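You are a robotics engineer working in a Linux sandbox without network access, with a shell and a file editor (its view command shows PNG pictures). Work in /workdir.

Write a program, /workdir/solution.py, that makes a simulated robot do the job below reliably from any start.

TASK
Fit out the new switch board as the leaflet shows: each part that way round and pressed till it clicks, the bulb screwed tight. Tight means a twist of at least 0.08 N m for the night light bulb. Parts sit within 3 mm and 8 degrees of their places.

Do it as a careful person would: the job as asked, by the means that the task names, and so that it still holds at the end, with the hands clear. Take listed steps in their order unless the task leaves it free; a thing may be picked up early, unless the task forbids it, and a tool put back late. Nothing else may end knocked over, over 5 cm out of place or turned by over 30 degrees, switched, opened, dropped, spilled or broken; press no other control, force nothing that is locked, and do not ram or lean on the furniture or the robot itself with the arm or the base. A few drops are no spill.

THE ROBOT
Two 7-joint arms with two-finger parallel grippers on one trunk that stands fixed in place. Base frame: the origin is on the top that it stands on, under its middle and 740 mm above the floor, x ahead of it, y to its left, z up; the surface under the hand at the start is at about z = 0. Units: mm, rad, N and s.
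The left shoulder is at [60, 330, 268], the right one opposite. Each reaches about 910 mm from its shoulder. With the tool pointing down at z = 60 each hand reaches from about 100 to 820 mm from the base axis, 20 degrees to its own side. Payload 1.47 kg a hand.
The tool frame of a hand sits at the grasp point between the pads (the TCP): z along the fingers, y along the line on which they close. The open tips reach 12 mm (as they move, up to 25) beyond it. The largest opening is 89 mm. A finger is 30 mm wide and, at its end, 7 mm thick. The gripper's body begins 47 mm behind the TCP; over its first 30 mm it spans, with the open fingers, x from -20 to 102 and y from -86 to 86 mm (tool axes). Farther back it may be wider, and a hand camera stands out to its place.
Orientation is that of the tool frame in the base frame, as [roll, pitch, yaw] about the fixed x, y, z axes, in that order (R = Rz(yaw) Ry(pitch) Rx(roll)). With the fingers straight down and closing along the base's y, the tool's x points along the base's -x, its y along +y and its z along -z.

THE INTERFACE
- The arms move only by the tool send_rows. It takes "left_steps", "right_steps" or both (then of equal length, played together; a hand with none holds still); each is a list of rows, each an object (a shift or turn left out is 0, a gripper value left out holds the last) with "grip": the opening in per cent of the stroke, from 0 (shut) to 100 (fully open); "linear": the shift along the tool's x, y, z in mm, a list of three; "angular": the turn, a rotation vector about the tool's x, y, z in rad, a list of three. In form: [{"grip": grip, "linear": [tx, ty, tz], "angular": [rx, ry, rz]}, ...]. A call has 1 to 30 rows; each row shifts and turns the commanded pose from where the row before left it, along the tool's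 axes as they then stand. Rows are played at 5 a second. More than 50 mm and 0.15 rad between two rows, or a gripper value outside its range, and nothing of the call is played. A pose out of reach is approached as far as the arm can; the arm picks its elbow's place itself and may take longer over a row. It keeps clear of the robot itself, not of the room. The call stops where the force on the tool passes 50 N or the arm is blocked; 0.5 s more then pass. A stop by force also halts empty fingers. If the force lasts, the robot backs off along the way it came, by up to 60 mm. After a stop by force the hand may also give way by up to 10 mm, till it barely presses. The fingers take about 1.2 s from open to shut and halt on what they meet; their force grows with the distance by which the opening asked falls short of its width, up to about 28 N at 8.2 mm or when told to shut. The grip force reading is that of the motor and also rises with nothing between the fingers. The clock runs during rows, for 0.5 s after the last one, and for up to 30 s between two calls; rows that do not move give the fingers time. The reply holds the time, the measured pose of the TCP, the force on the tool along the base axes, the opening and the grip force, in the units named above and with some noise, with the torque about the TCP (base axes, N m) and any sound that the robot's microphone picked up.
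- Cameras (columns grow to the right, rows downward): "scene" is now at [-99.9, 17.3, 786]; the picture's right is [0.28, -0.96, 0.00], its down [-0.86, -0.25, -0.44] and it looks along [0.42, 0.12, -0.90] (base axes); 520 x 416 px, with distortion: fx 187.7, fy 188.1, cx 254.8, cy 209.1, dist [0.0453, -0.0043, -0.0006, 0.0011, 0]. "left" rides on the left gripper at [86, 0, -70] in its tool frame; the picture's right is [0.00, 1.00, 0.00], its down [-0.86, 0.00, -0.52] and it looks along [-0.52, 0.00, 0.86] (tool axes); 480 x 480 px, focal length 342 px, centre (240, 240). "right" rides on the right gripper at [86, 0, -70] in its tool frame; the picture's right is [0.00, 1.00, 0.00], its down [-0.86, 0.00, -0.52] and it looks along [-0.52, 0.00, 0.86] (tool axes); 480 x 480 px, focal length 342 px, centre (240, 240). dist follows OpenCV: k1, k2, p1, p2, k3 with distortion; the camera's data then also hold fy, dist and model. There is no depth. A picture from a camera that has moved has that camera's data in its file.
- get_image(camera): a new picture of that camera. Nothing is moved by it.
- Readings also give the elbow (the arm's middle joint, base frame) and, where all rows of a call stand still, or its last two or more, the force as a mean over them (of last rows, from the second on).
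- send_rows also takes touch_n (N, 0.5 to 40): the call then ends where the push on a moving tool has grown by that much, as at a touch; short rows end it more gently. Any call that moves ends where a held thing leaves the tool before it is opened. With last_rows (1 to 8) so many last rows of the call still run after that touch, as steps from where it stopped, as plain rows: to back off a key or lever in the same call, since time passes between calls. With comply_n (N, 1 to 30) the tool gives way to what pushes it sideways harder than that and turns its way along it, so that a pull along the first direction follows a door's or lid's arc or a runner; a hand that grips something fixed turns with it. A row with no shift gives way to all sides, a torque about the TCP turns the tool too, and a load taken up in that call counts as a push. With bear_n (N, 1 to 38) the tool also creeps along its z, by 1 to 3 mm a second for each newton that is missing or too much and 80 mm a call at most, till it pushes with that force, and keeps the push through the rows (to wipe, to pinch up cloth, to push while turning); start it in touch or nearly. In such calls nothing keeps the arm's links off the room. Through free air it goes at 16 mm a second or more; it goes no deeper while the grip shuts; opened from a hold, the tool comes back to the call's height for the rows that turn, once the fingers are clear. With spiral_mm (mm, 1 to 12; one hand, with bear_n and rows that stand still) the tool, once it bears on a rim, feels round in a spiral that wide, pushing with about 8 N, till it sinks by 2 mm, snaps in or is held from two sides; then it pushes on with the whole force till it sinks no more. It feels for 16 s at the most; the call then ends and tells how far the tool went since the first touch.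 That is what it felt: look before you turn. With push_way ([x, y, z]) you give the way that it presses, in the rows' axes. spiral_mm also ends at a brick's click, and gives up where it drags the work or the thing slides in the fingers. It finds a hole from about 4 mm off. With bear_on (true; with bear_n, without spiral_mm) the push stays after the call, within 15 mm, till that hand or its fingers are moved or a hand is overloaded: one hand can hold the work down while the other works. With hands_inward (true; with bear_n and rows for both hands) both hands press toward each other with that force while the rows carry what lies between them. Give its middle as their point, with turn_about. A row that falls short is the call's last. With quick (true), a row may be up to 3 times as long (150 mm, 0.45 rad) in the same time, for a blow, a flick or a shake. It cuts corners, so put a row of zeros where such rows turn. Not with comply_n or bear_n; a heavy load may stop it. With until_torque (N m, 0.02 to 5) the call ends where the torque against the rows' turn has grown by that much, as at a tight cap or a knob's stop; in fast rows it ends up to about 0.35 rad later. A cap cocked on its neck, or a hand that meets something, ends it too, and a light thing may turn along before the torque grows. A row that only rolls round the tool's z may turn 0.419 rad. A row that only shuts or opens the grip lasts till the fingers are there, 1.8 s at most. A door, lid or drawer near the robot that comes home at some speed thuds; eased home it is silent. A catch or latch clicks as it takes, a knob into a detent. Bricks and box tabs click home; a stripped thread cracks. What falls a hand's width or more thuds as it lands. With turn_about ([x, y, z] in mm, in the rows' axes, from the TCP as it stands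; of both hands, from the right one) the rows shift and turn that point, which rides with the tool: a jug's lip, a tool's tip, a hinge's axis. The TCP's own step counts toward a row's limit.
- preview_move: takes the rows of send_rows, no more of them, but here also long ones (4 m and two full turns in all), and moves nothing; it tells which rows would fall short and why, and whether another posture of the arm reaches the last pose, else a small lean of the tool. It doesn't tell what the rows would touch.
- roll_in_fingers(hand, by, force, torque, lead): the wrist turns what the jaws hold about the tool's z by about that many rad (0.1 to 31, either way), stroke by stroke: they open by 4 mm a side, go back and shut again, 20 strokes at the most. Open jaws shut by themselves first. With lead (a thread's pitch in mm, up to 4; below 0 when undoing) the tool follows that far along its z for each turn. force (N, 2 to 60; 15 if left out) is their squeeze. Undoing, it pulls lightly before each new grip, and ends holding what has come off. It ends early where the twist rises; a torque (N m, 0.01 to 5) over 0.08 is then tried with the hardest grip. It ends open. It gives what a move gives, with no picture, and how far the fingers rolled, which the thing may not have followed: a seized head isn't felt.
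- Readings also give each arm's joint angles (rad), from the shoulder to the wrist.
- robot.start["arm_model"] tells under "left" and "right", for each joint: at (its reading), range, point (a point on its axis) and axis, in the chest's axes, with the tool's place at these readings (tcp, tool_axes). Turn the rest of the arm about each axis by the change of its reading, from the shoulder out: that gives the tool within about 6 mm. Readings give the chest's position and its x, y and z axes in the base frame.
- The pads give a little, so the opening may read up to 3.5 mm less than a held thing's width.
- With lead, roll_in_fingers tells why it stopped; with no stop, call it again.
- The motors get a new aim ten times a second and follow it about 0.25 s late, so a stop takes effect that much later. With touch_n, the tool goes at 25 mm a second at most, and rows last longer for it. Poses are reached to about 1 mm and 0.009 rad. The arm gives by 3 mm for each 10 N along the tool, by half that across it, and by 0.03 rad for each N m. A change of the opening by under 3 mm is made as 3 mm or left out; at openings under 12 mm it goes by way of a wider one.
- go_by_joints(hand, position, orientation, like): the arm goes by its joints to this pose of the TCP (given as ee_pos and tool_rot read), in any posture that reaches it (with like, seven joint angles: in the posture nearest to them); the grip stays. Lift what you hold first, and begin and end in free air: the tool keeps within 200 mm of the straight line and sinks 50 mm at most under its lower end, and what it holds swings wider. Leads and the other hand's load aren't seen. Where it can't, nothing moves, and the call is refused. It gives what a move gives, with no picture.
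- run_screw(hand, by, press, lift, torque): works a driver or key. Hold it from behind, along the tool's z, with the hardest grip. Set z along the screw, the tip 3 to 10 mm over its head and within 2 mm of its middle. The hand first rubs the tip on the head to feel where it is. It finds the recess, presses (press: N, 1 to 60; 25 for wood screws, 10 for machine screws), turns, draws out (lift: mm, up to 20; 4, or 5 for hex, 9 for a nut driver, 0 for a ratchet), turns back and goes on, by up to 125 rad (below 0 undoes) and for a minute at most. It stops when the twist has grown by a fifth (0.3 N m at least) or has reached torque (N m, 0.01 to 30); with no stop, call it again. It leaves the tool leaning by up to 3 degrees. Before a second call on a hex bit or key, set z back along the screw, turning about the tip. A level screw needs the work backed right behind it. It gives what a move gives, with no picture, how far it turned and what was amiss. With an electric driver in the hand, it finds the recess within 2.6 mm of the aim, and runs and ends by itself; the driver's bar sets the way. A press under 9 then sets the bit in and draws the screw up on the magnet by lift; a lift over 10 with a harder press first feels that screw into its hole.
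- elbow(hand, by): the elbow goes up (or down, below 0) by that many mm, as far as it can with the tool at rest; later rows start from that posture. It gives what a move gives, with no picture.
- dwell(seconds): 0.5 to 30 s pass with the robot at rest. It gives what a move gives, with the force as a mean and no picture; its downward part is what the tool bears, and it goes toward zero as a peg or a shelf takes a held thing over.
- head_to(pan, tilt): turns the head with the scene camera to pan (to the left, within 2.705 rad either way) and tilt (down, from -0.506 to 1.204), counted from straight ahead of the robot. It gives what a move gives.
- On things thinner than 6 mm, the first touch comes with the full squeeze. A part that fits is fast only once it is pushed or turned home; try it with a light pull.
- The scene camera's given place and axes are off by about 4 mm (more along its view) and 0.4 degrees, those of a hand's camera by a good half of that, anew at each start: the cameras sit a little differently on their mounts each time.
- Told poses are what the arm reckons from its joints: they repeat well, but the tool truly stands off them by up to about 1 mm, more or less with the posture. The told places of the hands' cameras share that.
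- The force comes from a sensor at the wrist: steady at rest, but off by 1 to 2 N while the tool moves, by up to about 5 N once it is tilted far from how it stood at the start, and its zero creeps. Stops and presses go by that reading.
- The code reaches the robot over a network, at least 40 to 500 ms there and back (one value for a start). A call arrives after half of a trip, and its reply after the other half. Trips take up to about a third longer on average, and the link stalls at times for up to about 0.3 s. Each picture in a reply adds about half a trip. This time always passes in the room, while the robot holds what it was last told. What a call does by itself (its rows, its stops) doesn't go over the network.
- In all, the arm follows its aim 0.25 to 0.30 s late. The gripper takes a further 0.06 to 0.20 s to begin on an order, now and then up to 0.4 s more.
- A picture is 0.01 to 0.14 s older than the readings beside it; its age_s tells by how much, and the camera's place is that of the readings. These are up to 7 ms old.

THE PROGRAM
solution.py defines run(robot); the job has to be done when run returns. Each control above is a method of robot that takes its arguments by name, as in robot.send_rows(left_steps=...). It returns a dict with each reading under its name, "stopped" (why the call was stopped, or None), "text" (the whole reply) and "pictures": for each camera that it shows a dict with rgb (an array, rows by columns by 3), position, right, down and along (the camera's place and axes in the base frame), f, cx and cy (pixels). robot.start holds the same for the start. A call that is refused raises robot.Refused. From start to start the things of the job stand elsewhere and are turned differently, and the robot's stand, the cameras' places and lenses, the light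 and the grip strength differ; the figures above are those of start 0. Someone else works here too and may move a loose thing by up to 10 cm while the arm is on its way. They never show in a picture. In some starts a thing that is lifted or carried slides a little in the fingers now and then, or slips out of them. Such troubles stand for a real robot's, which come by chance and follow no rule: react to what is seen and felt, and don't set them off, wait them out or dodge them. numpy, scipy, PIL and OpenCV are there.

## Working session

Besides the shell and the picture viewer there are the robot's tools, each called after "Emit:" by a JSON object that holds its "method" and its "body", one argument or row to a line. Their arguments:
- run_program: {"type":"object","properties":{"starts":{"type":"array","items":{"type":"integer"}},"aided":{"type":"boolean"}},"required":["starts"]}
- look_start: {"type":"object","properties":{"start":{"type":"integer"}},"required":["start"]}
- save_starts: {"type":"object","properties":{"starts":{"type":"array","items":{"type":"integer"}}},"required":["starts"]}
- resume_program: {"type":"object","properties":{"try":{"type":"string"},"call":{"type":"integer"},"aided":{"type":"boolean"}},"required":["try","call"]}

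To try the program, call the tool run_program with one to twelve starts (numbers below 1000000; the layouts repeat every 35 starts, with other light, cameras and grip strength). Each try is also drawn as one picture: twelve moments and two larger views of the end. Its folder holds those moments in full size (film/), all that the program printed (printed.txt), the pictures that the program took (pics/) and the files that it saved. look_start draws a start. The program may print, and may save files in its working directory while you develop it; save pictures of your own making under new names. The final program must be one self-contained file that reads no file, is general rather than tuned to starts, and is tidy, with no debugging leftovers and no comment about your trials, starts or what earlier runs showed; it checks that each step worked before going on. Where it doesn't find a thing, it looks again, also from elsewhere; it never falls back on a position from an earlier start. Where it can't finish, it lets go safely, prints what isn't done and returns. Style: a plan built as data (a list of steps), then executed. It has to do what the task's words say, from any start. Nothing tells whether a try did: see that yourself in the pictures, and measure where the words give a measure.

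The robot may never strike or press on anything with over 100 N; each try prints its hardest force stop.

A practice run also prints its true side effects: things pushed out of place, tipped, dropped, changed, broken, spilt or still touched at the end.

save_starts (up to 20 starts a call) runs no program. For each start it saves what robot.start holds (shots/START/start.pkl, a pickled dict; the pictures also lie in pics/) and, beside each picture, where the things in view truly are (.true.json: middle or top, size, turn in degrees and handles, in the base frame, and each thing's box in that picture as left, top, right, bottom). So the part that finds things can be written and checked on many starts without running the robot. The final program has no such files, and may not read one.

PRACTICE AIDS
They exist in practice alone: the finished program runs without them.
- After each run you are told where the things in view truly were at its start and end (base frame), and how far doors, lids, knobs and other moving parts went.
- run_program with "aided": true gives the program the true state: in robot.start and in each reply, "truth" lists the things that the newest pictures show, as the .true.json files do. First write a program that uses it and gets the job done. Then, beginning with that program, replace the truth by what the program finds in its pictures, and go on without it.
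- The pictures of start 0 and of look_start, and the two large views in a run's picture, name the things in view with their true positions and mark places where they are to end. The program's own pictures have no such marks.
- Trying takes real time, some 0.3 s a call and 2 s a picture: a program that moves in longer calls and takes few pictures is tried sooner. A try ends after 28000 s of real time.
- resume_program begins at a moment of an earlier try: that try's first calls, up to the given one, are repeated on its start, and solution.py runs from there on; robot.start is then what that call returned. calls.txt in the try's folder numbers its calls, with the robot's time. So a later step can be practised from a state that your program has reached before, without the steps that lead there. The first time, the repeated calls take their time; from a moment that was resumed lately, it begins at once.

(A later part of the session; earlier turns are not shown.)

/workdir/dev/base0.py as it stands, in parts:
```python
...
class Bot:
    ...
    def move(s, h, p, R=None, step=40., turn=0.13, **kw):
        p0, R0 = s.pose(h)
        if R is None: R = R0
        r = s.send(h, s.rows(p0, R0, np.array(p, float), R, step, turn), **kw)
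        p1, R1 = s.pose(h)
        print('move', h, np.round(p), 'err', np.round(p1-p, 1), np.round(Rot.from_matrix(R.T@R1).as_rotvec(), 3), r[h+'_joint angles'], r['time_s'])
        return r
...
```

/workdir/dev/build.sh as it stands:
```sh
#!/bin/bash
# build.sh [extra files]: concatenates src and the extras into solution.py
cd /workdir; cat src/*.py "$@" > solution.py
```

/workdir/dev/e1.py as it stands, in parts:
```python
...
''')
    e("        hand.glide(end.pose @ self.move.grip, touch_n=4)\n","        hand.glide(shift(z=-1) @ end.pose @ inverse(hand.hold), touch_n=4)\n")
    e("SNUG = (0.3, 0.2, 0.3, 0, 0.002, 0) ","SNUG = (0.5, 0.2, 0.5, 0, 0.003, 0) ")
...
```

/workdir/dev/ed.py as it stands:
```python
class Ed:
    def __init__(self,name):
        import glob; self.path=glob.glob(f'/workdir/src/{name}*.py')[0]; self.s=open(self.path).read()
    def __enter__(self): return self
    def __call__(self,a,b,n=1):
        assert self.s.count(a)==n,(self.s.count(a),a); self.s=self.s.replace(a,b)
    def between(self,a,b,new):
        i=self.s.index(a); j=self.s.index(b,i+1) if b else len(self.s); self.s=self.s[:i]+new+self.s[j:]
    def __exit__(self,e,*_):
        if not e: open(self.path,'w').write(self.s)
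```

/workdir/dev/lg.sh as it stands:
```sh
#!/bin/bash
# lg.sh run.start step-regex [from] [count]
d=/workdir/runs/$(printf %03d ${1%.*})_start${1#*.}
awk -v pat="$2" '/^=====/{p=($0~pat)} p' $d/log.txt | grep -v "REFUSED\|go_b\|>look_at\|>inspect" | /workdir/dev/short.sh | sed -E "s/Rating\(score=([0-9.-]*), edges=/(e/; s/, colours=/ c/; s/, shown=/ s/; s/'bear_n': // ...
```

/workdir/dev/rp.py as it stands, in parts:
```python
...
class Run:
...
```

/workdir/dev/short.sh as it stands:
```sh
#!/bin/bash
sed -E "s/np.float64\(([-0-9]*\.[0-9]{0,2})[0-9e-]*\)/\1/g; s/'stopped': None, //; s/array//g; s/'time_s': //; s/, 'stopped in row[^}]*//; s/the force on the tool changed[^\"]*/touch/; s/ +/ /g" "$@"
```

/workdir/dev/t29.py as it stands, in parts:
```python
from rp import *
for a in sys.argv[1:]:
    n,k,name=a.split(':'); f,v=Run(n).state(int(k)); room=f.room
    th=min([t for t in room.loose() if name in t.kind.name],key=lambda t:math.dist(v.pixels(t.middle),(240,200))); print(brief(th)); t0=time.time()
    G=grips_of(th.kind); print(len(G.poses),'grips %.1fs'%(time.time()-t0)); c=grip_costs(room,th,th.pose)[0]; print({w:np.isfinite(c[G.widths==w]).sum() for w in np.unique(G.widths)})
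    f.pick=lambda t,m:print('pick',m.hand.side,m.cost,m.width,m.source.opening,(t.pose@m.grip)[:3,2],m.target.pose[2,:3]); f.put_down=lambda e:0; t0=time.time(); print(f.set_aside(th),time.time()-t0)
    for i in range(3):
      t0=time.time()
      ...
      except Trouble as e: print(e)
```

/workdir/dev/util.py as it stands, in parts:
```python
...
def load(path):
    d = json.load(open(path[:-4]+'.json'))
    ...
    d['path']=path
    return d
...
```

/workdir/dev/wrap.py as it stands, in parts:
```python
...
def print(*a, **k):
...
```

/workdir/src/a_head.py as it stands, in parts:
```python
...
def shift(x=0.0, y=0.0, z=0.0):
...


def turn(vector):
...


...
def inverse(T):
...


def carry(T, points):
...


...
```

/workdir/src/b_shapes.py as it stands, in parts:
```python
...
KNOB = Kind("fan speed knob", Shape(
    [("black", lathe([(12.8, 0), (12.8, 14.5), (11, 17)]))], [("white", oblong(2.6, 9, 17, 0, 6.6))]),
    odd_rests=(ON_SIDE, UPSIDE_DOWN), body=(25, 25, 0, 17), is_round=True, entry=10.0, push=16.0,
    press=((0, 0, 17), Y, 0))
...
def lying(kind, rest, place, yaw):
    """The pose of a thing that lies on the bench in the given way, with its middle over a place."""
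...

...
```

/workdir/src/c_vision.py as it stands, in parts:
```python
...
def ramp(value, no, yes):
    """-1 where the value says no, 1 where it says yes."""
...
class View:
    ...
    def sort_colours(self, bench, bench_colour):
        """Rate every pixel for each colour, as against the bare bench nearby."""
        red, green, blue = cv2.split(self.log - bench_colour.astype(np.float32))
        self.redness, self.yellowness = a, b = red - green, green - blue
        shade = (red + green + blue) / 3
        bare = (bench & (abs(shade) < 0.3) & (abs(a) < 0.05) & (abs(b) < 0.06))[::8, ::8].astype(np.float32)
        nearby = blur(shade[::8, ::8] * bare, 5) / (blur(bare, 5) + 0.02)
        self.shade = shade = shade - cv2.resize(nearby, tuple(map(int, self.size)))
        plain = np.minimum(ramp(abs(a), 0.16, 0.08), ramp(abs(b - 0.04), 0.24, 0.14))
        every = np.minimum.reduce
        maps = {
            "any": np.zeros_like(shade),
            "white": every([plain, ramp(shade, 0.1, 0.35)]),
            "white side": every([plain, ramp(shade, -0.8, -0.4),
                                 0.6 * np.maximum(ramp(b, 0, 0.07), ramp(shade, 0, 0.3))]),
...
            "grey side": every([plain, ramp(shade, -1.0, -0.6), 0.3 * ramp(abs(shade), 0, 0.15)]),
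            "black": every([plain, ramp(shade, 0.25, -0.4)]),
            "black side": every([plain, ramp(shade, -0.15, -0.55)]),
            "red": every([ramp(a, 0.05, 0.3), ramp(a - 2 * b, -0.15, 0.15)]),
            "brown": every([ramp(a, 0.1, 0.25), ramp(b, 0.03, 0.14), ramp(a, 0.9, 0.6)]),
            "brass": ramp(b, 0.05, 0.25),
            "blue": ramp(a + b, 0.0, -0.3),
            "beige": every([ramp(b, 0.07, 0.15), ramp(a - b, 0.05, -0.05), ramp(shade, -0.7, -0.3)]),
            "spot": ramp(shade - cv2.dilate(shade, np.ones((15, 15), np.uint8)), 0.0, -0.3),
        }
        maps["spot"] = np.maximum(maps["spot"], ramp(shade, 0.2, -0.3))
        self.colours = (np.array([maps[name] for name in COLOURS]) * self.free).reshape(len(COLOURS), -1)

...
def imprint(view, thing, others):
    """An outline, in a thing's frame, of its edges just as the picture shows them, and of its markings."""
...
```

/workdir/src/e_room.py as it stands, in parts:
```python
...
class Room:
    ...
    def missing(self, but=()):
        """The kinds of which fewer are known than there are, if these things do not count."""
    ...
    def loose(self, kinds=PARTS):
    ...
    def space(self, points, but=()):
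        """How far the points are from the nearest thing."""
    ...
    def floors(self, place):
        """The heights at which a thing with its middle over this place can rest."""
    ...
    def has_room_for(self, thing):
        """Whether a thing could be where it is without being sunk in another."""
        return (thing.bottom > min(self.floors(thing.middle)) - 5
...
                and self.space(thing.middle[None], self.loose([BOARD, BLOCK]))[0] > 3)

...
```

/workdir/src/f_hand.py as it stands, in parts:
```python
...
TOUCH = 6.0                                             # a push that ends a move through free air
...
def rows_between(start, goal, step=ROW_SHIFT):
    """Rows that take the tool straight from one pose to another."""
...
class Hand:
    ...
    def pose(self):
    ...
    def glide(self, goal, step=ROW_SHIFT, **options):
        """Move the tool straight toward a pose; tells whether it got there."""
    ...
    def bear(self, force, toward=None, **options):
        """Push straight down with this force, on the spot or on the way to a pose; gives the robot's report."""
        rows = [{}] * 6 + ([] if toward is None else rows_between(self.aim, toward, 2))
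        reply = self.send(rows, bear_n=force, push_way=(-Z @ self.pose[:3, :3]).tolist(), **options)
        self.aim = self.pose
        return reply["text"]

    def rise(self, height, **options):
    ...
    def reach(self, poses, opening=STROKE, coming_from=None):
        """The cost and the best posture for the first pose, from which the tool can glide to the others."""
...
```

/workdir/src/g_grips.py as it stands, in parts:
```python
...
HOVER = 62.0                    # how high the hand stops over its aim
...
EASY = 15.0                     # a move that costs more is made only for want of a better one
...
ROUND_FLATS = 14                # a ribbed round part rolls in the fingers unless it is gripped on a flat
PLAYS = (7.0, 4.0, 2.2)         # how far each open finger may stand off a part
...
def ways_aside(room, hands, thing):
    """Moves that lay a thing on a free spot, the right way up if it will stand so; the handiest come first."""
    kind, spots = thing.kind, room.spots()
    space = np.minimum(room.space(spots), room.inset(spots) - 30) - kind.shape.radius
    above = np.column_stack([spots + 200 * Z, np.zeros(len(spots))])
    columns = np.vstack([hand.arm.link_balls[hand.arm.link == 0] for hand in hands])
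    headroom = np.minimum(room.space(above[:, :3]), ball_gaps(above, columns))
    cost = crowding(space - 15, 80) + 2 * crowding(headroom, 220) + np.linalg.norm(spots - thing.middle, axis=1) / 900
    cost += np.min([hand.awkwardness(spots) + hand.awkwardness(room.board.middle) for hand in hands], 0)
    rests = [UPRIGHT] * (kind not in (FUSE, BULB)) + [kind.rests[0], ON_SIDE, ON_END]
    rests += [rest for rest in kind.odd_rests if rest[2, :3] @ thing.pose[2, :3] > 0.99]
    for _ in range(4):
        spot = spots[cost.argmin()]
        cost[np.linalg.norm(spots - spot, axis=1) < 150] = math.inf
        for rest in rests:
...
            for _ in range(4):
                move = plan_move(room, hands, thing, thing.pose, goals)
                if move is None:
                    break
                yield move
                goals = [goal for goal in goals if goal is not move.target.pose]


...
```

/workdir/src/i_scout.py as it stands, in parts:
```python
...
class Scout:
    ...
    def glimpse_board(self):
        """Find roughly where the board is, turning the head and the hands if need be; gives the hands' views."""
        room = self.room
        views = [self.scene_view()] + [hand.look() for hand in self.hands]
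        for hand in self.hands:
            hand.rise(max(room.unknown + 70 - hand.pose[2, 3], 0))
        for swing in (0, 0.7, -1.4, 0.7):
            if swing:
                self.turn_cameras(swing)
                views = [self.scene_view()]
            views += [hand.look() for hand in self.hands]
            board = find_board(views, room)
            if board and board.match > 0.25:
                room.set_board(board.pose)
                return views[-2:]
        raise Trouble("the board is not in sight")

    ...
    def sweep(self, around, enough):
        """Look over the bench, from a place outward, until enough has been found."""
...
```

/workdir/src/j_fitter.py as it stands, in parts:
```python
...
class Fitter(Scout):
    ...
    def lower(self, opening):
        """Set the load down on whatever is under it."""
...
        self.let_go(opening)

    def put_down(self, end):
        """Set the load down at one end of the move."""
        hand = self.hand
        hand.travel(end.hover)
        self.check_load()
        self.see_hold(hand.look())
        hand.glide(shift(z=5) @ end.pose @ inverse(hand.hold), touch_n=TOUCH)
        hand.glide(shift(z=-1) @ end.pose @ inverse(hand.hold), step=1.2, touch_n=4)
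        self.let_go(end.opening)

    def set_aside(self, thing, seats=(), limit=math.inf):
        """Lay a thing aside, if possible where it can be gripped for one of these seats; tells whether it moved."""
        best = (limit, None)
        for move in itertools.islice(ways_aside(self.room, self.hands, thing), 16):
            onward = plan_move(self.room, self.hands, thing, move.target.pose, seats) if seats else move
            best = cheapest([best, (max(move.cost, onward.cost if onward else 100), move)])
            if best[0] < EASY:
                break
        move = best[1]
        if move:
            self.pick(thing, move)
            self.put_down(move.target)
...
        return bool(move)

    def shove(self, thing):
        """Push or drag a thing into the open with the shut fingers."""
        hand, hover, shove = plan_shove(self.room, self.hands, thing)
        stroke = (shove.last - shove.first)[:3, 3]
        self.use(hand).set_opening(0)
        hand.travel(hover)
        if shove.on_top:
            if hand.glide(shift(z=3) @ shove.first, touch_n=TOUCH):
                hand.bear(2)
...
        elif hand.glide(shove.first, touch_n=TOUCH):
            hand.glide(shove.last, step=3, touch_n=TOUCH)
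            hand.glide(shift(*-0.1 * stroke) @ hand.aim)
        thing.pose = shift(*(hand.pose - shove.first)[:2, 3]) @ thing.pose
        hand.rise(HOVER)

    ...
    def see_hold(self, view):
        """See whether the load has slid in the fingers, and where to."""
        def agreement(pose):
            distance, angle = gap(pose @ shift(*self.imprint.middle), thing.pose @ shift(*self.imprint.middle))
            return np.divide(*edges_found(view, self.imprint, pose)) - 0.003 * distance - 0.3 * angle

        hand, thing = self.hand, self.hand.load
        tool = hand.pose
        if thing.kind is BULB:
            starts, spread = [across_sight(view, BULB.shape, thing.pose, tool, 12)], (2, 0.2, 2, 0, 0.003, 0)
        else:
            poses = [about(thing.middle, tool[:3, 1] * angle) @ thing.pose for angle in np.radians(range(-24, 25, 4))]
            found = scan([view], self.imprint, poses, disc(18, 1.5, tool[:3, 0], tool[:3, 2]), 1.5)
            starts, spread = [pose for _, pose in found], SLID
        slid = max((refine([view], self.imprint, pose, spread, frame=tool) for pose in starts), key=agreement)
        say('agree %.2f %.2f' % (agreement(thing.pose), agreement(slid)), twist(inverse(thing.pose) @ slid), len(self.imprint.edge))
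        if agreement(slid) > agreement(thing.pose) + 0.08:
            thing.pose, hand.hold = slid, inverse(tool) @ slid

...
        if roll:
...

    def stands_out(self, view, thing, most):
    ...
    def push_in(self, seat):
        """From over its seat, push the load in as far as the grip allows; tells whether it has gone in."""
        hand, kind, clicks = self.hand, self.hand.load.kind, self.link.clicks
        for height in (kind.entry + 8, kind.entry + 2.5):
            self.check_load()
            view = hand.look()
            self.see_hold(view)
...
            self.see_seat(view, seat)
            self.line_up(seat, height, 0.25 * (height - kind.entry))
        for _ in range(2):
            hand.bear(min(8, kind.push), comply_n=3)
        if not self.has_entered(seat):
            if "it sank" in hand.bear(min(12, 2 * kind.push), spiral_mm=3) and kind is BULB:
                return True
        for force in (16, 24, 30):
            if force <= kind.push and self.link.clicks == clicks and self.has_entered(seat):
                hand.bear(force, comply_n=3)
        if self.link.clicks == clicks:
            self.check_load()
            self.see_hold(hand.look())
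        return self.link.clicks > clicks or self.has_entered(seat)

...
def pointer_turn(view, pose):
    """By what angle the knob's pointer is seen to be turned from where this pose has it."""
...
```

View /workdir/v/a.png

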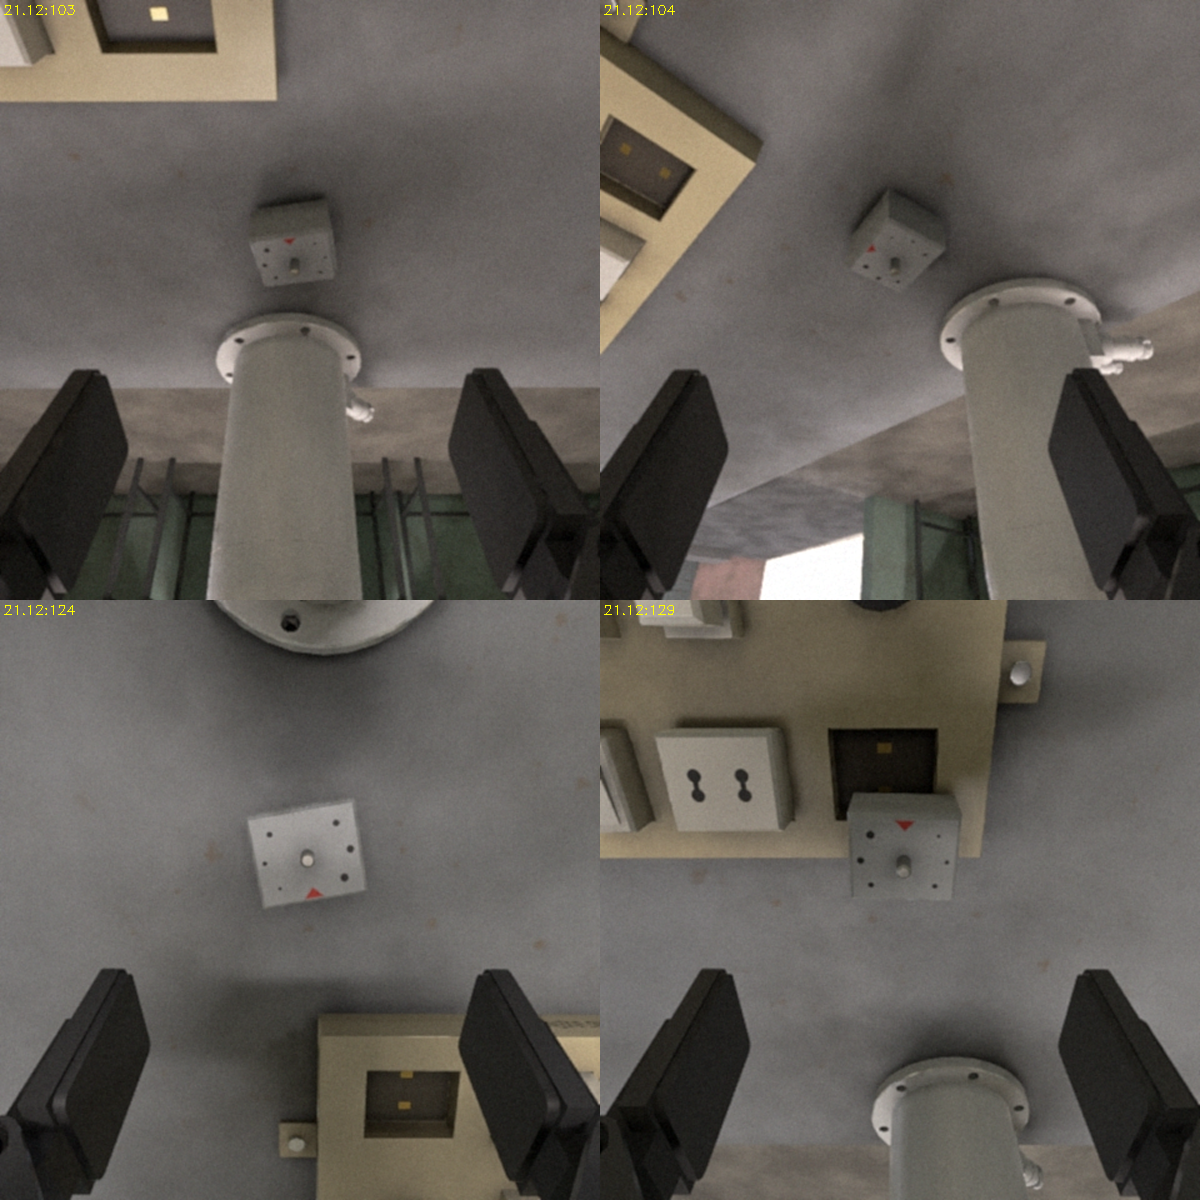

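```bash
cd /workdir/dev; cat > e_tmp.py <<'E'
from ed import Ed
with Ed('c_') as e:
    e('''"grey": every([plain, ramp(shade, 0.0, 0.18), ramp(b, 0.1, 0.03)]),''',
      '''"grey": every([plain, (ramp(shade, -0.7, -0.3) + ramp(shade, 0.07, 0.18)) / 2, ramp(b, 0.1, 0.03)]),''')
with Ed('g_') as e:
    e("""        for rest in rests:
            goals = [lying(kind, rest, spot, yaw) for yaw in np.radians(np.arange(0, 360, 60))]
""","""        for rest in rests:
            fall = shift(z=KNOB_FALL * (kind is KNOB and rest[2, :3] @ thing.pose[2, :3] < 0.7))
            goals = [fall @ lying(kind, rest, spot, yaw) for yaw in np.radians(np.arange(0, 360, 60))]
""")
    e("""ROUND_FLATS =""","""KNOB_FALL = 9.0                 # the knob is too small to be turned over and set right down on the bench
ROUND_FLATS =""")
with Ed('j_') as e:
    e("""            thing.pose = slid
        roll = pointer_turn(view, thing.pose) if thing.kind is KNOB else 0
        if roll:
            thing.pose = thing.pose @ turn(Z * roll)
            self.imprint = imprint(view, thing, ())
        hand.hold = inverse(tool) @ thing.pose
""",'''            thing.pose, hand.hold = slid, inverse(tool) @ slid

    def see_pointer(self, view):
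        """See whether the knob has rolled in the fingers, and how far."""
        hand, knob = self.hand, self.hand.load
        roll = pointer_turn(view, knob.pose)
        if roll:
            knob.pose, hand.hold = knob.pose @ turn(Z * roll), hand.hold @ turn(Z * roll)
            self.imprint = imprint(view, knob, ())
''')
    e("""            self.see_hold(view)
            self.see_seat""","""            self.see_hold(view)
            if kind is KNOB:
                self.see_pointer(view)
            self.see_seat""")
    e("""        self.hand.rise(-self.hand.load.bottom - 2, touch_n=4)
""","""        self.hand.rise(-self.hand.load.bottom - 2, step=2, touch_n=4)
""")
    e("""shift(z=20) @ end.pose""","""shift(z=5) @ end.pose""")
    e("""inverse(hand.hold), touch_n=4)""","""inverse(hand.hold), step=1.2, touch_n=4)""")
    e("""            self.put_down(move.target)
""","""            self.put_down(move.target)
            thing.pose = shift(z=-thing.bottom) @ thing.pose
""")
    e("""hand.bear(3, shift(*stroke) @ hand.aim)""","""hand.bear(3, shift(*stroke) @ hand.aim, touch_n=10)""")
with Ed('f_') as e:
    e("rows_between(self.aim, toward, 3)","rows_between(self.aim, toward, 2)")
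with Ed('e_') as e:
    e("""        return (thing.bottom > min(self.floors(thing.middle)) - 5
""","""        return (thing.bottom > min(self.floors(thing.middle)) - 5
                and self.space(carry(thing.pose, thing.kind.shape.corners), self.things).min() > -8
""")
with Ed('i_') as e:
    e("""        room = self.room
        for _ in range(6):
""","""        room = self.room
        if room.lost_at is not None and room.loose([kind]):
            self.sweep(room.lost_at, lambda: kind not in room.missing())
        for _ in range(6):
""")
E
python3 e_tmp.py; grep -n "lost_at\|\.lose(" ../src/*.py | cut -c1-140; echo 'PLAN[2:] = [FITTING[6], FITTING[8], FITTING[9]]; DROPS[FAN] = 0' > only.py; ./build.sh dev/wrap.py dev/drop.py dev/only.py
```

```text
../src/e_room.py:44:        self.lost_at = None         # where a part that is sought was last known to be
../src/e_room.py:63:        self.lost_at = thing.middle * (1, 1, 0)
../src/e_room.py:72:        expected = self.lost_at is not None and math.dist(thing.middle, self.lost_at) < 120
../src/i_scout.py:164:                    room.lose(thing)
../src/i_scout.py:192:        if room.lost_at is not None and room.loose([kind]):
../src/i_scout.py:193:            self.sweep(room.lost_at, lambda: kind not in room.missing())
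../src/i_scout.py:196:                self.sweep(room.board.middle if room.lost_at is None else room.lost_at, lambda: room.loose([kind]))
../src/i_scout.py:203:                room.lost_at = None
../src/j_fitter.py:30:            self.room.lose(thing)
../src/j_fitter.py:71:            self.room.lose(thing)
../src/j_fitter.py:291:            self.room.lose(thing)
../src/j_fitter.py:335:        self.room.lose(thing)
```

Emit:
{"method": "run_program", "body": {
  "starts": [27,19,3,12],
  "aided": true
}}

```text
start 27: the program ran to its end; ended at 815 s after 246 calls; force stops 0; side effects: none; picture: runs/022_start27/film.png
truly, at the start (base frame, mm): small circuit breaker middle [691.0, 445.0, 17.0], turned 5.0 degrees; fuse carrier middle [709.0, 292.0, 10.0], turned 20.0 degrees; fuse carrier middle [749.0, 327.0, 10.0], turned 27.0 degrees; switch module middle [488.0, 522.0, 12.0], turned -137.0 degrees; switch module middle [550.0, 590.0, 12.0], turned 132.0 degrees; socket module middle [414.0, -15.0, 15.0], turned 140.0 degrees; fan speed module middle [235.0, 312.0, 21.0], turned -89.0 degrees; face frame middle [224.0, -102.0, 8.0], turned -98.0 degrees; fan speed knob middle [145.0, 42.0, 9.0], turned -9.0 degrees; night light bulb middle [521.0, 400.0, 12.0], turned 132.0 degrees; switch board leaflet middle [616.0, -39.0, 133.0], turned -137.0 degrees; parts block middle [557.0, 355.0, 12.0], turned -131.0 degrees
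truly, at the end (base frame, mm): 
fit the fan speed knob: REHEARSED DROP at [180.6  70.7 103.9]
backing off: the fan speed knob has slipped out of the fingers
fit the fan speed knob: REHEARSED DROP at [293.8 176.  132.5]
backing off: the fan speed knob has slipped out of the fingers
fit the fan speed knob: there is no room to get at the fan speed knob
TimeoutError()

start 19: the program ran to its end; ended at 1016 s after 363 calls; force stops 0; side effects: none; picture: runs/022_start19/film.png
truly, at the start (base frame, mm): small circuit breaker middle [532.0, 445.0, 17.0], turned -8.0 degrees; fuse carrier middle [439.0, 216.0, 10.0], turned -170.0 degrees; fuse carrier middle [632.0, 207.0, 10.0], turned 42.0 degrees; switch module middle [712.0, 227.0, 12.0], turned 15.0 degrees; switch module middle [548.0, 103.0, 12.0], turned 136.0 degrees; socket module middle [410.0, 59.0, 15.0], turned -157.0 degrees; fan speed module middle [72.0, 142.0, 21.0], turned -139.0 degrees; face frame middle [210.0, -183.0, 8.0], turned -144.0 degrees; fan speed knob middle [-4.0, -152.0, 9.0], turned 45.0 degrees; night light bulb middle [445.0, 409.0, 12.0], turned 30.0 degrees; switch board leaflet middle [548.0, -113.0, 133.0], turned -138.0 degrees; parts block middle [552.0, 255.0, 12.0], turned -135.0 degrees
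truly, at the end (base frame, mm): small circuit breaker middle [532.0, 445.0, 17.0], turned -8.0 degrees; fuse carrier middle [439.0, 216.0, 10.0], turned -170.0 degrees; fuse carrier middle [632.0, 207.0, 10.0], turned 42.0 degrees; switch module middle [712.0, 227.0, 12.0], turned 15.0 degrees; switch module middle [548.0, 103.0, 12.0], turned 136.0 degrees; socket module middle [410.0, 59.0, 15.0], turned -157.0 degrees; fan speed module middle [217.0, 97.0, 31.0], turned -135.0 degrees; face frame middle [210.0, -183.0, 8.0], turned -144.0 degrees; fan speed knob middle [299.0, 184.0, 25.0], turned -66.0 degrees; night light bulb middle [461.0, 425.0, 12.0], turned 49.0 degrees
fit the fan speed module: the right arm was stopped: stopped (right hand): the held thing left the tool; the commanded pose is now the measured one
backing off: the fan speed module has slipped out of the fingers
fit the fan speed knob: REHEARSED DROP at [  54.5 -108.9   81.2]
backing off: the fan speed knob has slipped out of the fingers
fit the fan speed knob: REHEARSED DROP at [422.1 355.9 114.3]
backing off: the fan speed knob has slipped out of the fingers
fit the fan speed knob: the fingers met something on their way to the fan speed knob
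fit the fan speed knob: REHEARSED DROP at [228.3 109.2 131.9]
backing off: the fan speed knob has slipped out of the fingers
fit the fan speed knob: there is no room to get at the fan speed knob
TimeoutError()

start 3: the program ran to its end; ended at 1036 s after 398 calls; force stops 0; side effects: none; picture: runs/022_start3/film.png
truly, at the start (base frame, mm): small circuit breaker middle [453.0, 372.0, 17.0], turned -28.0 degrees; fuse carrier middle [683.0, 269.0, 10.0], turned 168.0 degrees; fuse carrier middle [553.0, 152.0, 10.0], turned 5.0 degrees; switch module middle [517.0, 426.0, 12.0], turned -64.0 degrees; switch module middle [249.0, 271.0, 12.0], turned 94.0 degrees; socket module middle [350.0, 371.0, 15.0], turned -173.0 degrees; fan speed module middle [167.0, 104.0, 21.0], turned 138.0 degrees; face frame middle [193.0, -105.0, 8.0], turned 47.0 degrees; fan speed knob middle [425.0, 16.0, 9.0], turned -101.0 degrees; night light bulb middle [632.0, 536.0, 12.0], turned 7.0 degrees; switch board leaflet middle [612.0, -25.0, 133.0], turned -134.0 degrees; parts block middle [622.0, 325.0, 12.0], turned -135.0 degrees
truly, at the end (base frame, mm): small circuit breaker middle [407.0, 528.0, 24.0], turned 120.0 degrees; switch module middle [249.0, 271.0, 12.0], turned 94.0 degrees; fan speed module middle [288.0, 168.0, 31.0], turned -135.0 degrees; face frame middle [193.0, -105.0, 8.0], turned 47.0 degrees; fan speed knob middle [288.0, 168.0, 49.0], turned -139.0 degrees; night light bulb middle [83.0, 10.0, 12.0], turned -108.0 degrees
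fit the fan speed knob: REHEARSED DROP at [343.1 105.1 131.4]
backing off: the fan speed knob has slipped out of the fingers
fit the fan speed knob: the fingers met something on their way to the fan speed knob
fit the fan speed knob: the left arm was stopped: stopped (left hand): the held thing left the tool; the commanded pose is now the measured one
backing off: the fan speed knob has slipped out of the fingers
fit the fan speed knob: REHEARSED DROP at [396.6 344.4 120.3]
backing off: the fan speed knob has slipped out of the fingers
fit the fan speed knob: REHEARSED DROP at [326.7 282.9 130.9]
backing off: the fan speed knob has slipped out of the fingers
screw in the night light bulb: REHEARSED DROP at [365.2 115.8 133.9]
backing off: the night light bulb has slipped out of the fingers
screw in the night light bulb: there is no room to get at the night light bulb
screw in the night light bulb: there is no room to get at the night light bulb
screw in the night light bulb: there is no room to get at the night light bulb
screw in the night light bulb: there is no room to get at the night light bulb
screw in the night light bulb: there is no room to get at the night light bulb
screw in the night light bulb: there is no room to get at the night light bulb
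screw in the night light bulb: there is no room to get at the night light bulb
FAILED screw in the night light bulb
The switch board is fitted out.

start 12: the program ran to its end; ended at 856 s after 437 calls; force stops 0; side effects: none; picture: runs/022_start12/film.png
truly, at the start (base frame, mm): small circuit breaker middle [315.0, 308.0, 17.0], turned -25.0 degrees; fuse carrier middle [669.0, 438.0, 10.0], turned 133.0 degrees; fuse carrier middle [456.0, 61.0, 10.0], turned 36.0 degrees; switch module middle [461.0, 455.0, 12.0], turned -162.0 degrees; switch module middle [276.0, 382.0, 12.0], turned -44.0 degrees; socket module middle [187.0, 54.0, 15.0], turned 88.0 degrees; fan speed module middle [158.0, 222.0, 21.0], turned -125.0 degrees; face frame middle [95.0, -118.0, 8.0], turned -156.0 degrees; fan speed knob middle [401.0, 6.0, 9.0], turned 38.0 degrees; night light bulb middle [587.0, 260.0, 12.0], turned -21.0 degrees; switch board leaflet middle [587.0, -57.0, 133.0], turned -141.0 degrees; parts block middle [662.0, 322.0, 12.0], turned -134.0 degrees
truly, at the end (base frame, mm): small circuit breaker middle [492.0, 611.0, 24.0], turned -60.0 degrees; fuse carrier middle [456.0, 61.0, 10.0], turned 36.0 degrees; switch module middle [461.0, 455.0, 12.0], turned -162.0 degrees; switch module middle [276.0, 382.0, 12.0], turned -44.0 degrees; socket module middle [187.0, 54.0, 15.0], turned 88.0 degrees; fan speed module middle [288.0, 168.0, 31.0], turned -135.0 degrees; face frame middle [95.0, -118.0, 8.0], turned -156.0 degrees; fan speed knob middle [288.0, 168.0, 49.0], turned -138.0 degrees; night light bulb middle [344.0, 111.0, 54.0], turned 65.0 degrees; switch board leaflet middle [587.0, -57.0, 133.0], turned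 -141.0 degrees; parts block middle [662.0, 322.0, 12.0], turned -134.0 degrees
fit the fan speed knob: REHEARSED DROP at [367.7  66.5 118.5]
backing off: the fan speed knob has slipped out of the fingers
fit the fan speed knob: REHEARSED DROP at [301.8 102.  122.5]
backing off: the fan speed knob has slipped out of the fingers
fit the fan speed knob: REHEARSED DROP at [468.4 257.7 170.3]
backing off: the fan speed knob has slipped out of the fingers
screw in the night light bulb: REHEARSED DROP at [380.7 176.1 123.6]
backing off: the night light bulb has slipped out of the fingers
screw in the night light bulb: REHEARSED DROP at [402.4 352.3  99.9]
backing off: the night light bulb has slipped out of the fingers
screw in the night light bulb: REHEARSED DROP at [558.1 364.5  96.6]
backing off: the night light bulb has slipped out of the fingers
The switch board is fitted out.
```

```bash
cd /workdir/dev; python3 sm.py 22 | grep -v "find the\|leaflet" | sed -E 's/!!REHEARSED DROP at[^!]*!! !![^!]*!!/DROP/g; s/\[[lr] [0-9.]* [0-9/]*\] ?//g; s/\(m[^)]*\) ?//g' | cut -c1-420; for s in 27 19 3; do grep "pic\|<inspect" ../runs/022_start$s/log.txt | tail -3 | cut -c1-130; done;  W=170 ./lg.sh 22.3 knob 1 1000 | tail -32 | grep -v "refit\|agree\|see_seat"
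```

```text
# 022_start12
  fan speed module 40s p5  snap@24
  e fan speed knob 325s p44  DROP >sweep >sweep >set_aside DROP >sweep >set_aside thud@None DROP >sweep >set_aside >set_aside >press touch snap@32 h-0.22
  night light bulb 435s p46  >set_aside >shove >set_aside thud@None DROP >sweep >set_aside >set_aside >set_aside >set_aside thud@None DROP >sweep >set_aside DROP >sweep STOP#433(the twist at the wrist rose to the torque asked fo) !!The switch board is fitted out.!!
# 022_start19
  fan speed module 108s p10  STOP#40(stopped (right hand): the held thing left the tool) !!the held thing left the tool; the commanded pose is now the measured o!! !!the fan speed module has slipped out of the fingers!! >sweep snap@30
  e fan speed knob 811s p67 R1 DROP >sweep >set_aside SLID0.1/4 touch >set_aside DROP >sweep >set_aside >set_aside >set_aside touch !!the fingers met something on their way to the fan speed knob!! >set_aside SLID0.2/0 DROP >sweep >sweep >sweep >sweep >set_aside >shove !!there is no room to get at the fan speed knob!! >set_aside >shove >sweep >set_aside >shove >sweep !!Traceback :!! !!TimeoutError!! !!TimeoutError()!!
# 022_start27
  fan speed module 49s p5  snap@30
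  e fan speed knob 653s p46  DROP >sweep >set_aside touch >set_aside >set_aside DROP >sweep >sweep >set_aside >shove !!there is no room to get at the fan speed knob!! >set_aside >shove >set_aside >shove >sweep >set_aside >shove !!Traceback :!! !!TimeoutError!! !!TimeoutError()!!
# 022_start3
  fan speed module 46s p5  snap@30
  e fan speed knob 656s p72 R2 DROP >sweep >sweep >set_aside touch !!the fingers met something on their way to the fan speed knob!! >set_aside >set_aside STOP#115(stopped (left hand): the held thing left the tool;) !!the held thing left the tool; the commanded pose is now the measured o!! !!the fan speed knob has slipped out of the fingers!! >sweep >set_aside DROP >sweep >set_aside >set_aside >set_aside >set_aside DR
  night light bulb 277s p19  DROP >sweep >set_aside >shove touch >set_aside >shove !!there is no room to get at the night light bulb!! >set_aside >shove !!there is no room to get at the night light bulb!! >set_aside >shove !!there is no room to get at the night light bulb!! >set_aside >shove !!there is no room to get at the night light bulb!! >set_aside >shove !!there is no room to get at the night light bulb!! >set_
     #239 pic67 left cpu0
     #241 pic68 left cpu0
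 <inspect fan_speed_knob@[ 61.2 -35.   10.8] up[0.47, -0.0, -0.88] yaw83 m0.53 z1.3 
     #351 pic87 left cpu0
     #356 pic88 right cpu0
     #360 pic89 right cpu0
     #394 pic105 left cpu0
     #396 pic106 left cpu0
 <inspect night_light_bulb@[84.2 10.2 12. ] up[1.0, 0.0, -0.03] yaw-96 m0.88 z1.2 
 #316 t730 l 2 {'touch_n': 6.0} [287.2 167.3 87.8] F [0.1 0.1 0.2] w 25.3 
 #317 pic85 left cpu0
 <see_hold [0. 0. 0.] [0. 0. 0.]deg
 #318 t732 l 1 {'touch_n': 6.0} [287.3 167.2 82. ] F [-0.1 0.1 0.4] w 25.3 
 #319 t734 l 6 {8} [287.2 167.2 72.9] F [ 0.8 -0.4 0.1] w 25.3 
 #320 t736 l 6 {8} [287. 167.1 71. ] F [-0.1 1.7 6.6] w 25.3 
 entered [0.3 0. 1.3] [ 0.4 -0. 0.1]deg
 entered [0.3 0. 1.3] [ 0.4 -0. 0.1]deg
 #321 t738 l 6 {16} [287.3 167.4 70.6] F [-0.7 1.1 15.3] w 25.3 
 #322 pic86 left cpu0
 <see_hold [ 0.2 -0.7 0.3] [-4.7 -1.1 -0. ]deg
 entered [-0. -0.7 1.2] [-4.5 -1. -0. ]deg
 #323 t740 l 1 {'grip': 44} [287. 167.2 71.5] F [0.3 0. 0.1] w 39.2 
 #324 t742 l 3 [285.4 168.8 126.9] F [ 0.2 0.3 -0.2] w 39.2 
 >press fan_speed_knob@[287.2 167.3 48.8] up[0.0, 0.0, 1.0] yaw-45 m0.95 z1.8
 #326 t747 l 1 {'grip': 100} [287.7 167.3 143.5] F [0. 0.3 0.2] w 88.9 
 #327 pic87 left cpu0
 stands (e0.83 c0.88 s1.0) [ 1.3 0.2 -0.8] [-0. 0.8 -0.1]deg
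 #328 t750 l 1 {'grip': 0} [287.7 167.2 143.4] F [0.1 0.1 0.3] w 0.0 
 #329 t751 l 2 [288. 167.8 100.3] F [-0.2 0.2 0.2] w 0.0 
 #330 t753 l 1 {'touch_n': 6.0} [287.6 167.8 83. ] F [0.1 0.2 0.9] w 0.0 STOP stopped in row 1 (left hand): touch
 #331 t755 l 6 {15} [288. 167.8 82.7] F [-3.8 0.5 15.8] w 0.0 
 #332 t757 l 6 {24} [287.5 167.9 81.5] F [-3.5 2. 25. ] w 0.0 HEARD snap 
 #333 t758 l 3 [284.4 169.6 134.3] F [0.1 0.4 0.1] w 0.0 
 <press -0.29 
```

```bash
cd /workdir/dev; python3 - <<'E'
from rp import *
r=Run('22.27')
for e in r.log[30:]:
    T=[t for t in (e['truth'] or []) if 'knob' in t['name']]
    if T: last=(e['pic'],T[0]['centre'],T[0]['tilt'])
print(last)
E
python3 rp.py 22.27:67,68 22.3:105,106 -o; W=150 ./lg.sh 22.3 bulb 20 40 | grep -v "refit\|agree\|see_seat\|identify"
```

```text
(41, [319.0, 441.0, 9.0], 0)
 #350 t791 l 1 {'grip': 0} [365.2 115.8 133.9] F [0.4 0.8 0.7] w 0.0 
screw in the night light bulb: REHEARSED DROP at [365.2 115.8 133.9]
 >back_off
backing off: the night light bulb has slipped out of the fingers
 >sweep [344. 110. 0.]
 #352 t796 l 1 {'grip': 100} [223.9 102.5 344. ] F [0.1 0.2 0.4] w 88.9 
 #353 pic91 left cpu0
 #355 pic92 left cpu0
 <notice 
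 + night_light_bulb@[93.1 9. 12. ] up[1.0, 0.0, -0.03] yaw-107 m0.86 z0.6
 #358 pic93 left cpu0
 <inspect night_light_bulb@[95.5 6.7 12. ] up[1.0, 0.0, -0.03] yaw-106 m0.91 z1.3 
 >set_aside night_light_bulb@[95.5 6.7 12. ] up[1.0, 0.0, -0.03] yaw-106 m0.91 z1.3
 <set_aside False 
 >shove night_light_bulb@[95.5 6.7 12. ] up[1.0, 0.0, -0.03] yaw-106 m0.91 z1.3
 #359 t836 l 1 {'grip': 0} [116.1 8.8 177.2] F [0.2 0.3 0.5] w 0.0 cpu27
 #364 t846 l 3 {'touch_n': 6.0} [134.4 -12.4 32.2] F [0.2 0.3 0.7] w 0.0 
 #365 t848 l 15 {'touch_n': 6.0} [120.9 3.8 32.2] F [0.4 0.6 0.5] w 0.0 STOP stopped in row 9 (left hand): touch
 #366 t849 l 1 [123.4 -0.4 31.9] F [0.6 0.4 0.8] w 0.0 
 #367 t851 l 3 [124. 0.8 94.4] F [0.1 0.5 0.6] w 0.0 
 #371 t859 l 1 {'grip': 100} [107.2 18.7 177.5] F [0.3 0. 0.3] w 88.4 
 #372 pic94 left cpu0
 <inspect night_light_bulb@[84.1 10.6 12. ] up[1.0, 0.0, -0.03] yaw-96 m0.91 z1.2 
 >set_aside night_light_bulb@[84.1 10.6 12. ] up[1.0, 0.0, -0.03] yaw-96 m0.91 z1.2
 <set_aside False 
 >shove night_light_bulb@[84.1 10.6 12. ] up[1.0, 0.0, -0.03] yaw-96 m0.91 z1.2
screw in the night light bulb: there is no room to get at the night light bulb
 >back_off
 #374 pic95 left cpu0
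 #376 pic96 left cpu0
 <inspect night_light_bulb@[83.7 10.4 12. ] up[1.0, 0.0, -0.03] yaw-96 m0.87 z1.2 
 >set_aside night_light_bulb@[83.7 10.4 12. ] up[1.0, 0.0, -0.03] yaw-96 m0.87 z1.2
 <set_aside False 
 >shove night_light_bulb@[83.7 10.4 12. ] up[1.0, 0.0, -0.03] yaw-96 m0.87 z1.2
screw in the night light bulb: there is no room to get at the night light bulb
 >back_off
```

View /workdir/v/a.png

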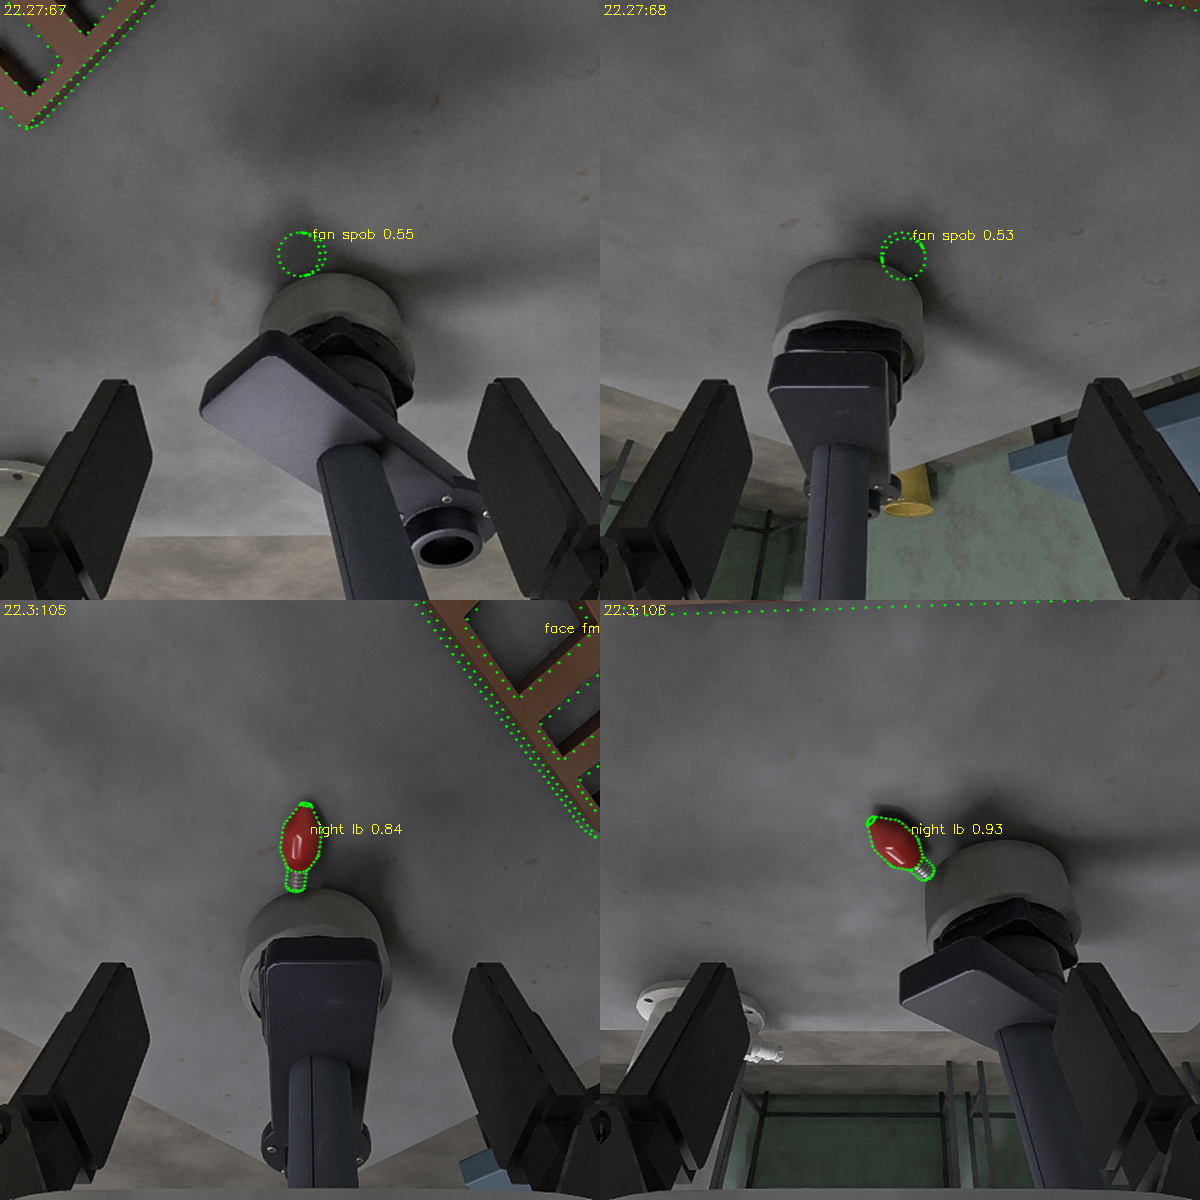

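```bash
cd /workdir/dev; cat > e_tmp.py <<'E'
from ed import Ed
with Ed('c_') as e:
    e("return 0.65 * self.edges + 0.35 * self.colours","return min(0.65 * self.edges + 0.35 * self.colours, 1.3 * self.edges)")
with Ed('g_') as e:
    e("gain = min(space(end, end + 50 * Z, end + 100 * Z), 40) / 8","gain = (min(space(end, end + 50 * Z, end + 100 * Z), 40) + min(space(0.5 * end), 40)) / 10")
    e("hand.reach([shift(z=HOVER) @ shove.first, shove.first","hand.reach([shove.first @ shift(z=-HOVER), shove.first")
    e("for slope in (0.25, 0.5, 0.9) for","for slope in (0.25, 0.6, 1.2) for")
with Ed('j_') as e:
    e("""[:2, 3]) @ thing.pose
        hand.rise(HOVER)
""","""[:2, 3]) @ thing.pose
        hand.glide(hand.aim @ shift(z=-HOVER), touch_n=TOUCH)
""")
E
python3 e_tmp.py; python3 t29.py 22.3:106:bulb 22.3:93:bulb 19.27:85:bulb | grep shove\\\|room; grep -l "find_board" t*.py; grep -h "<find_board\|<find_leaflet" ../runs/01[6-9]*/log.txt ../runs/02*/log.txt | awk '{print $1, $(NF-1)}' | sort | awk '{a[$1]=a[$1]" "$2} END{for(k in a) print k, substr(a[k],1,120)}'
```

```text
shove left True [93.05 10.23 50.26] [45.  -0.6  0. ] [ 0.01  1.   -0.  ] [-0.77  0.01 -0.64] 1.6069614887237549
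shove left True [100.53  -3.38  43.27] [ 9.45 44.    0.  ] [ 0.63 -0.13 -0.77] [-0.75  0.16 -0.64] 1.6481273174285889
shove left True [92.97  9.16 50.26] [44.59 -6.05  0.  ] [0.13 0.99 0.  ] [-0.76  0.1  -0.64] 1.7919971942901611
shove left True [101.74   7.28  50.26] [44.17 -8.62  0.  ] [ 0.19  0.98 -0.  ] [-0.75  0.15 -0.64] 1.7978718280792236
shove left True [101.29  12.16  50.26] [41.91 16.39  0.  ] [-0.36  0.93 -0.  ] [-0.72 -0.28 -0.64] 1.850740671157837
shove left True [101.89   9.42  50.26] [44.94  2.33  0.  ] [-0.05  1.    0.  ] [-0.77 -0.04 -0.64] 1.8429319858551025
shove left True [525.01 396.42  50.81] [-42.56  14.61   0.  ] [0.32 0.95 0.  ] [ 0.23 -0.08 -0.97] 1.3986265659332275
shove left True [525.14 396.85  50.81] [-43.9    9.89   0.  ] [-0.22 -0.98  0.  ] [ 0.24 -0.05 -0.97] 1.3857002258300781
shove left True [524.03 394.86  50.81] [-31.7   31.94   0.  ] [-0.71 -0.7   0.  ] [ 0.17 -0.17 -0.97] 1.39302659034729
t13.py
t26.py
<find_board  m0.56 m0.61 m0.61 m0.64 m0.66 m0.68 m0.70 m0.70 m0.70 m0.71 m0.71 m0.72 m0.72 m0.73 m0.73 m0.73 m0.75 m0.75 m0.77 m0.77
<find_leaflet  m0.37 m0.39 m0.39 m0.39 m0.39 m0.39 m0.39 m0.39 m0.41 m0.42 m0.42 m0.43 m0.43 m0.43 m0.43 m0.43 m0.44 m0.44 m0.44 m0.45
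```

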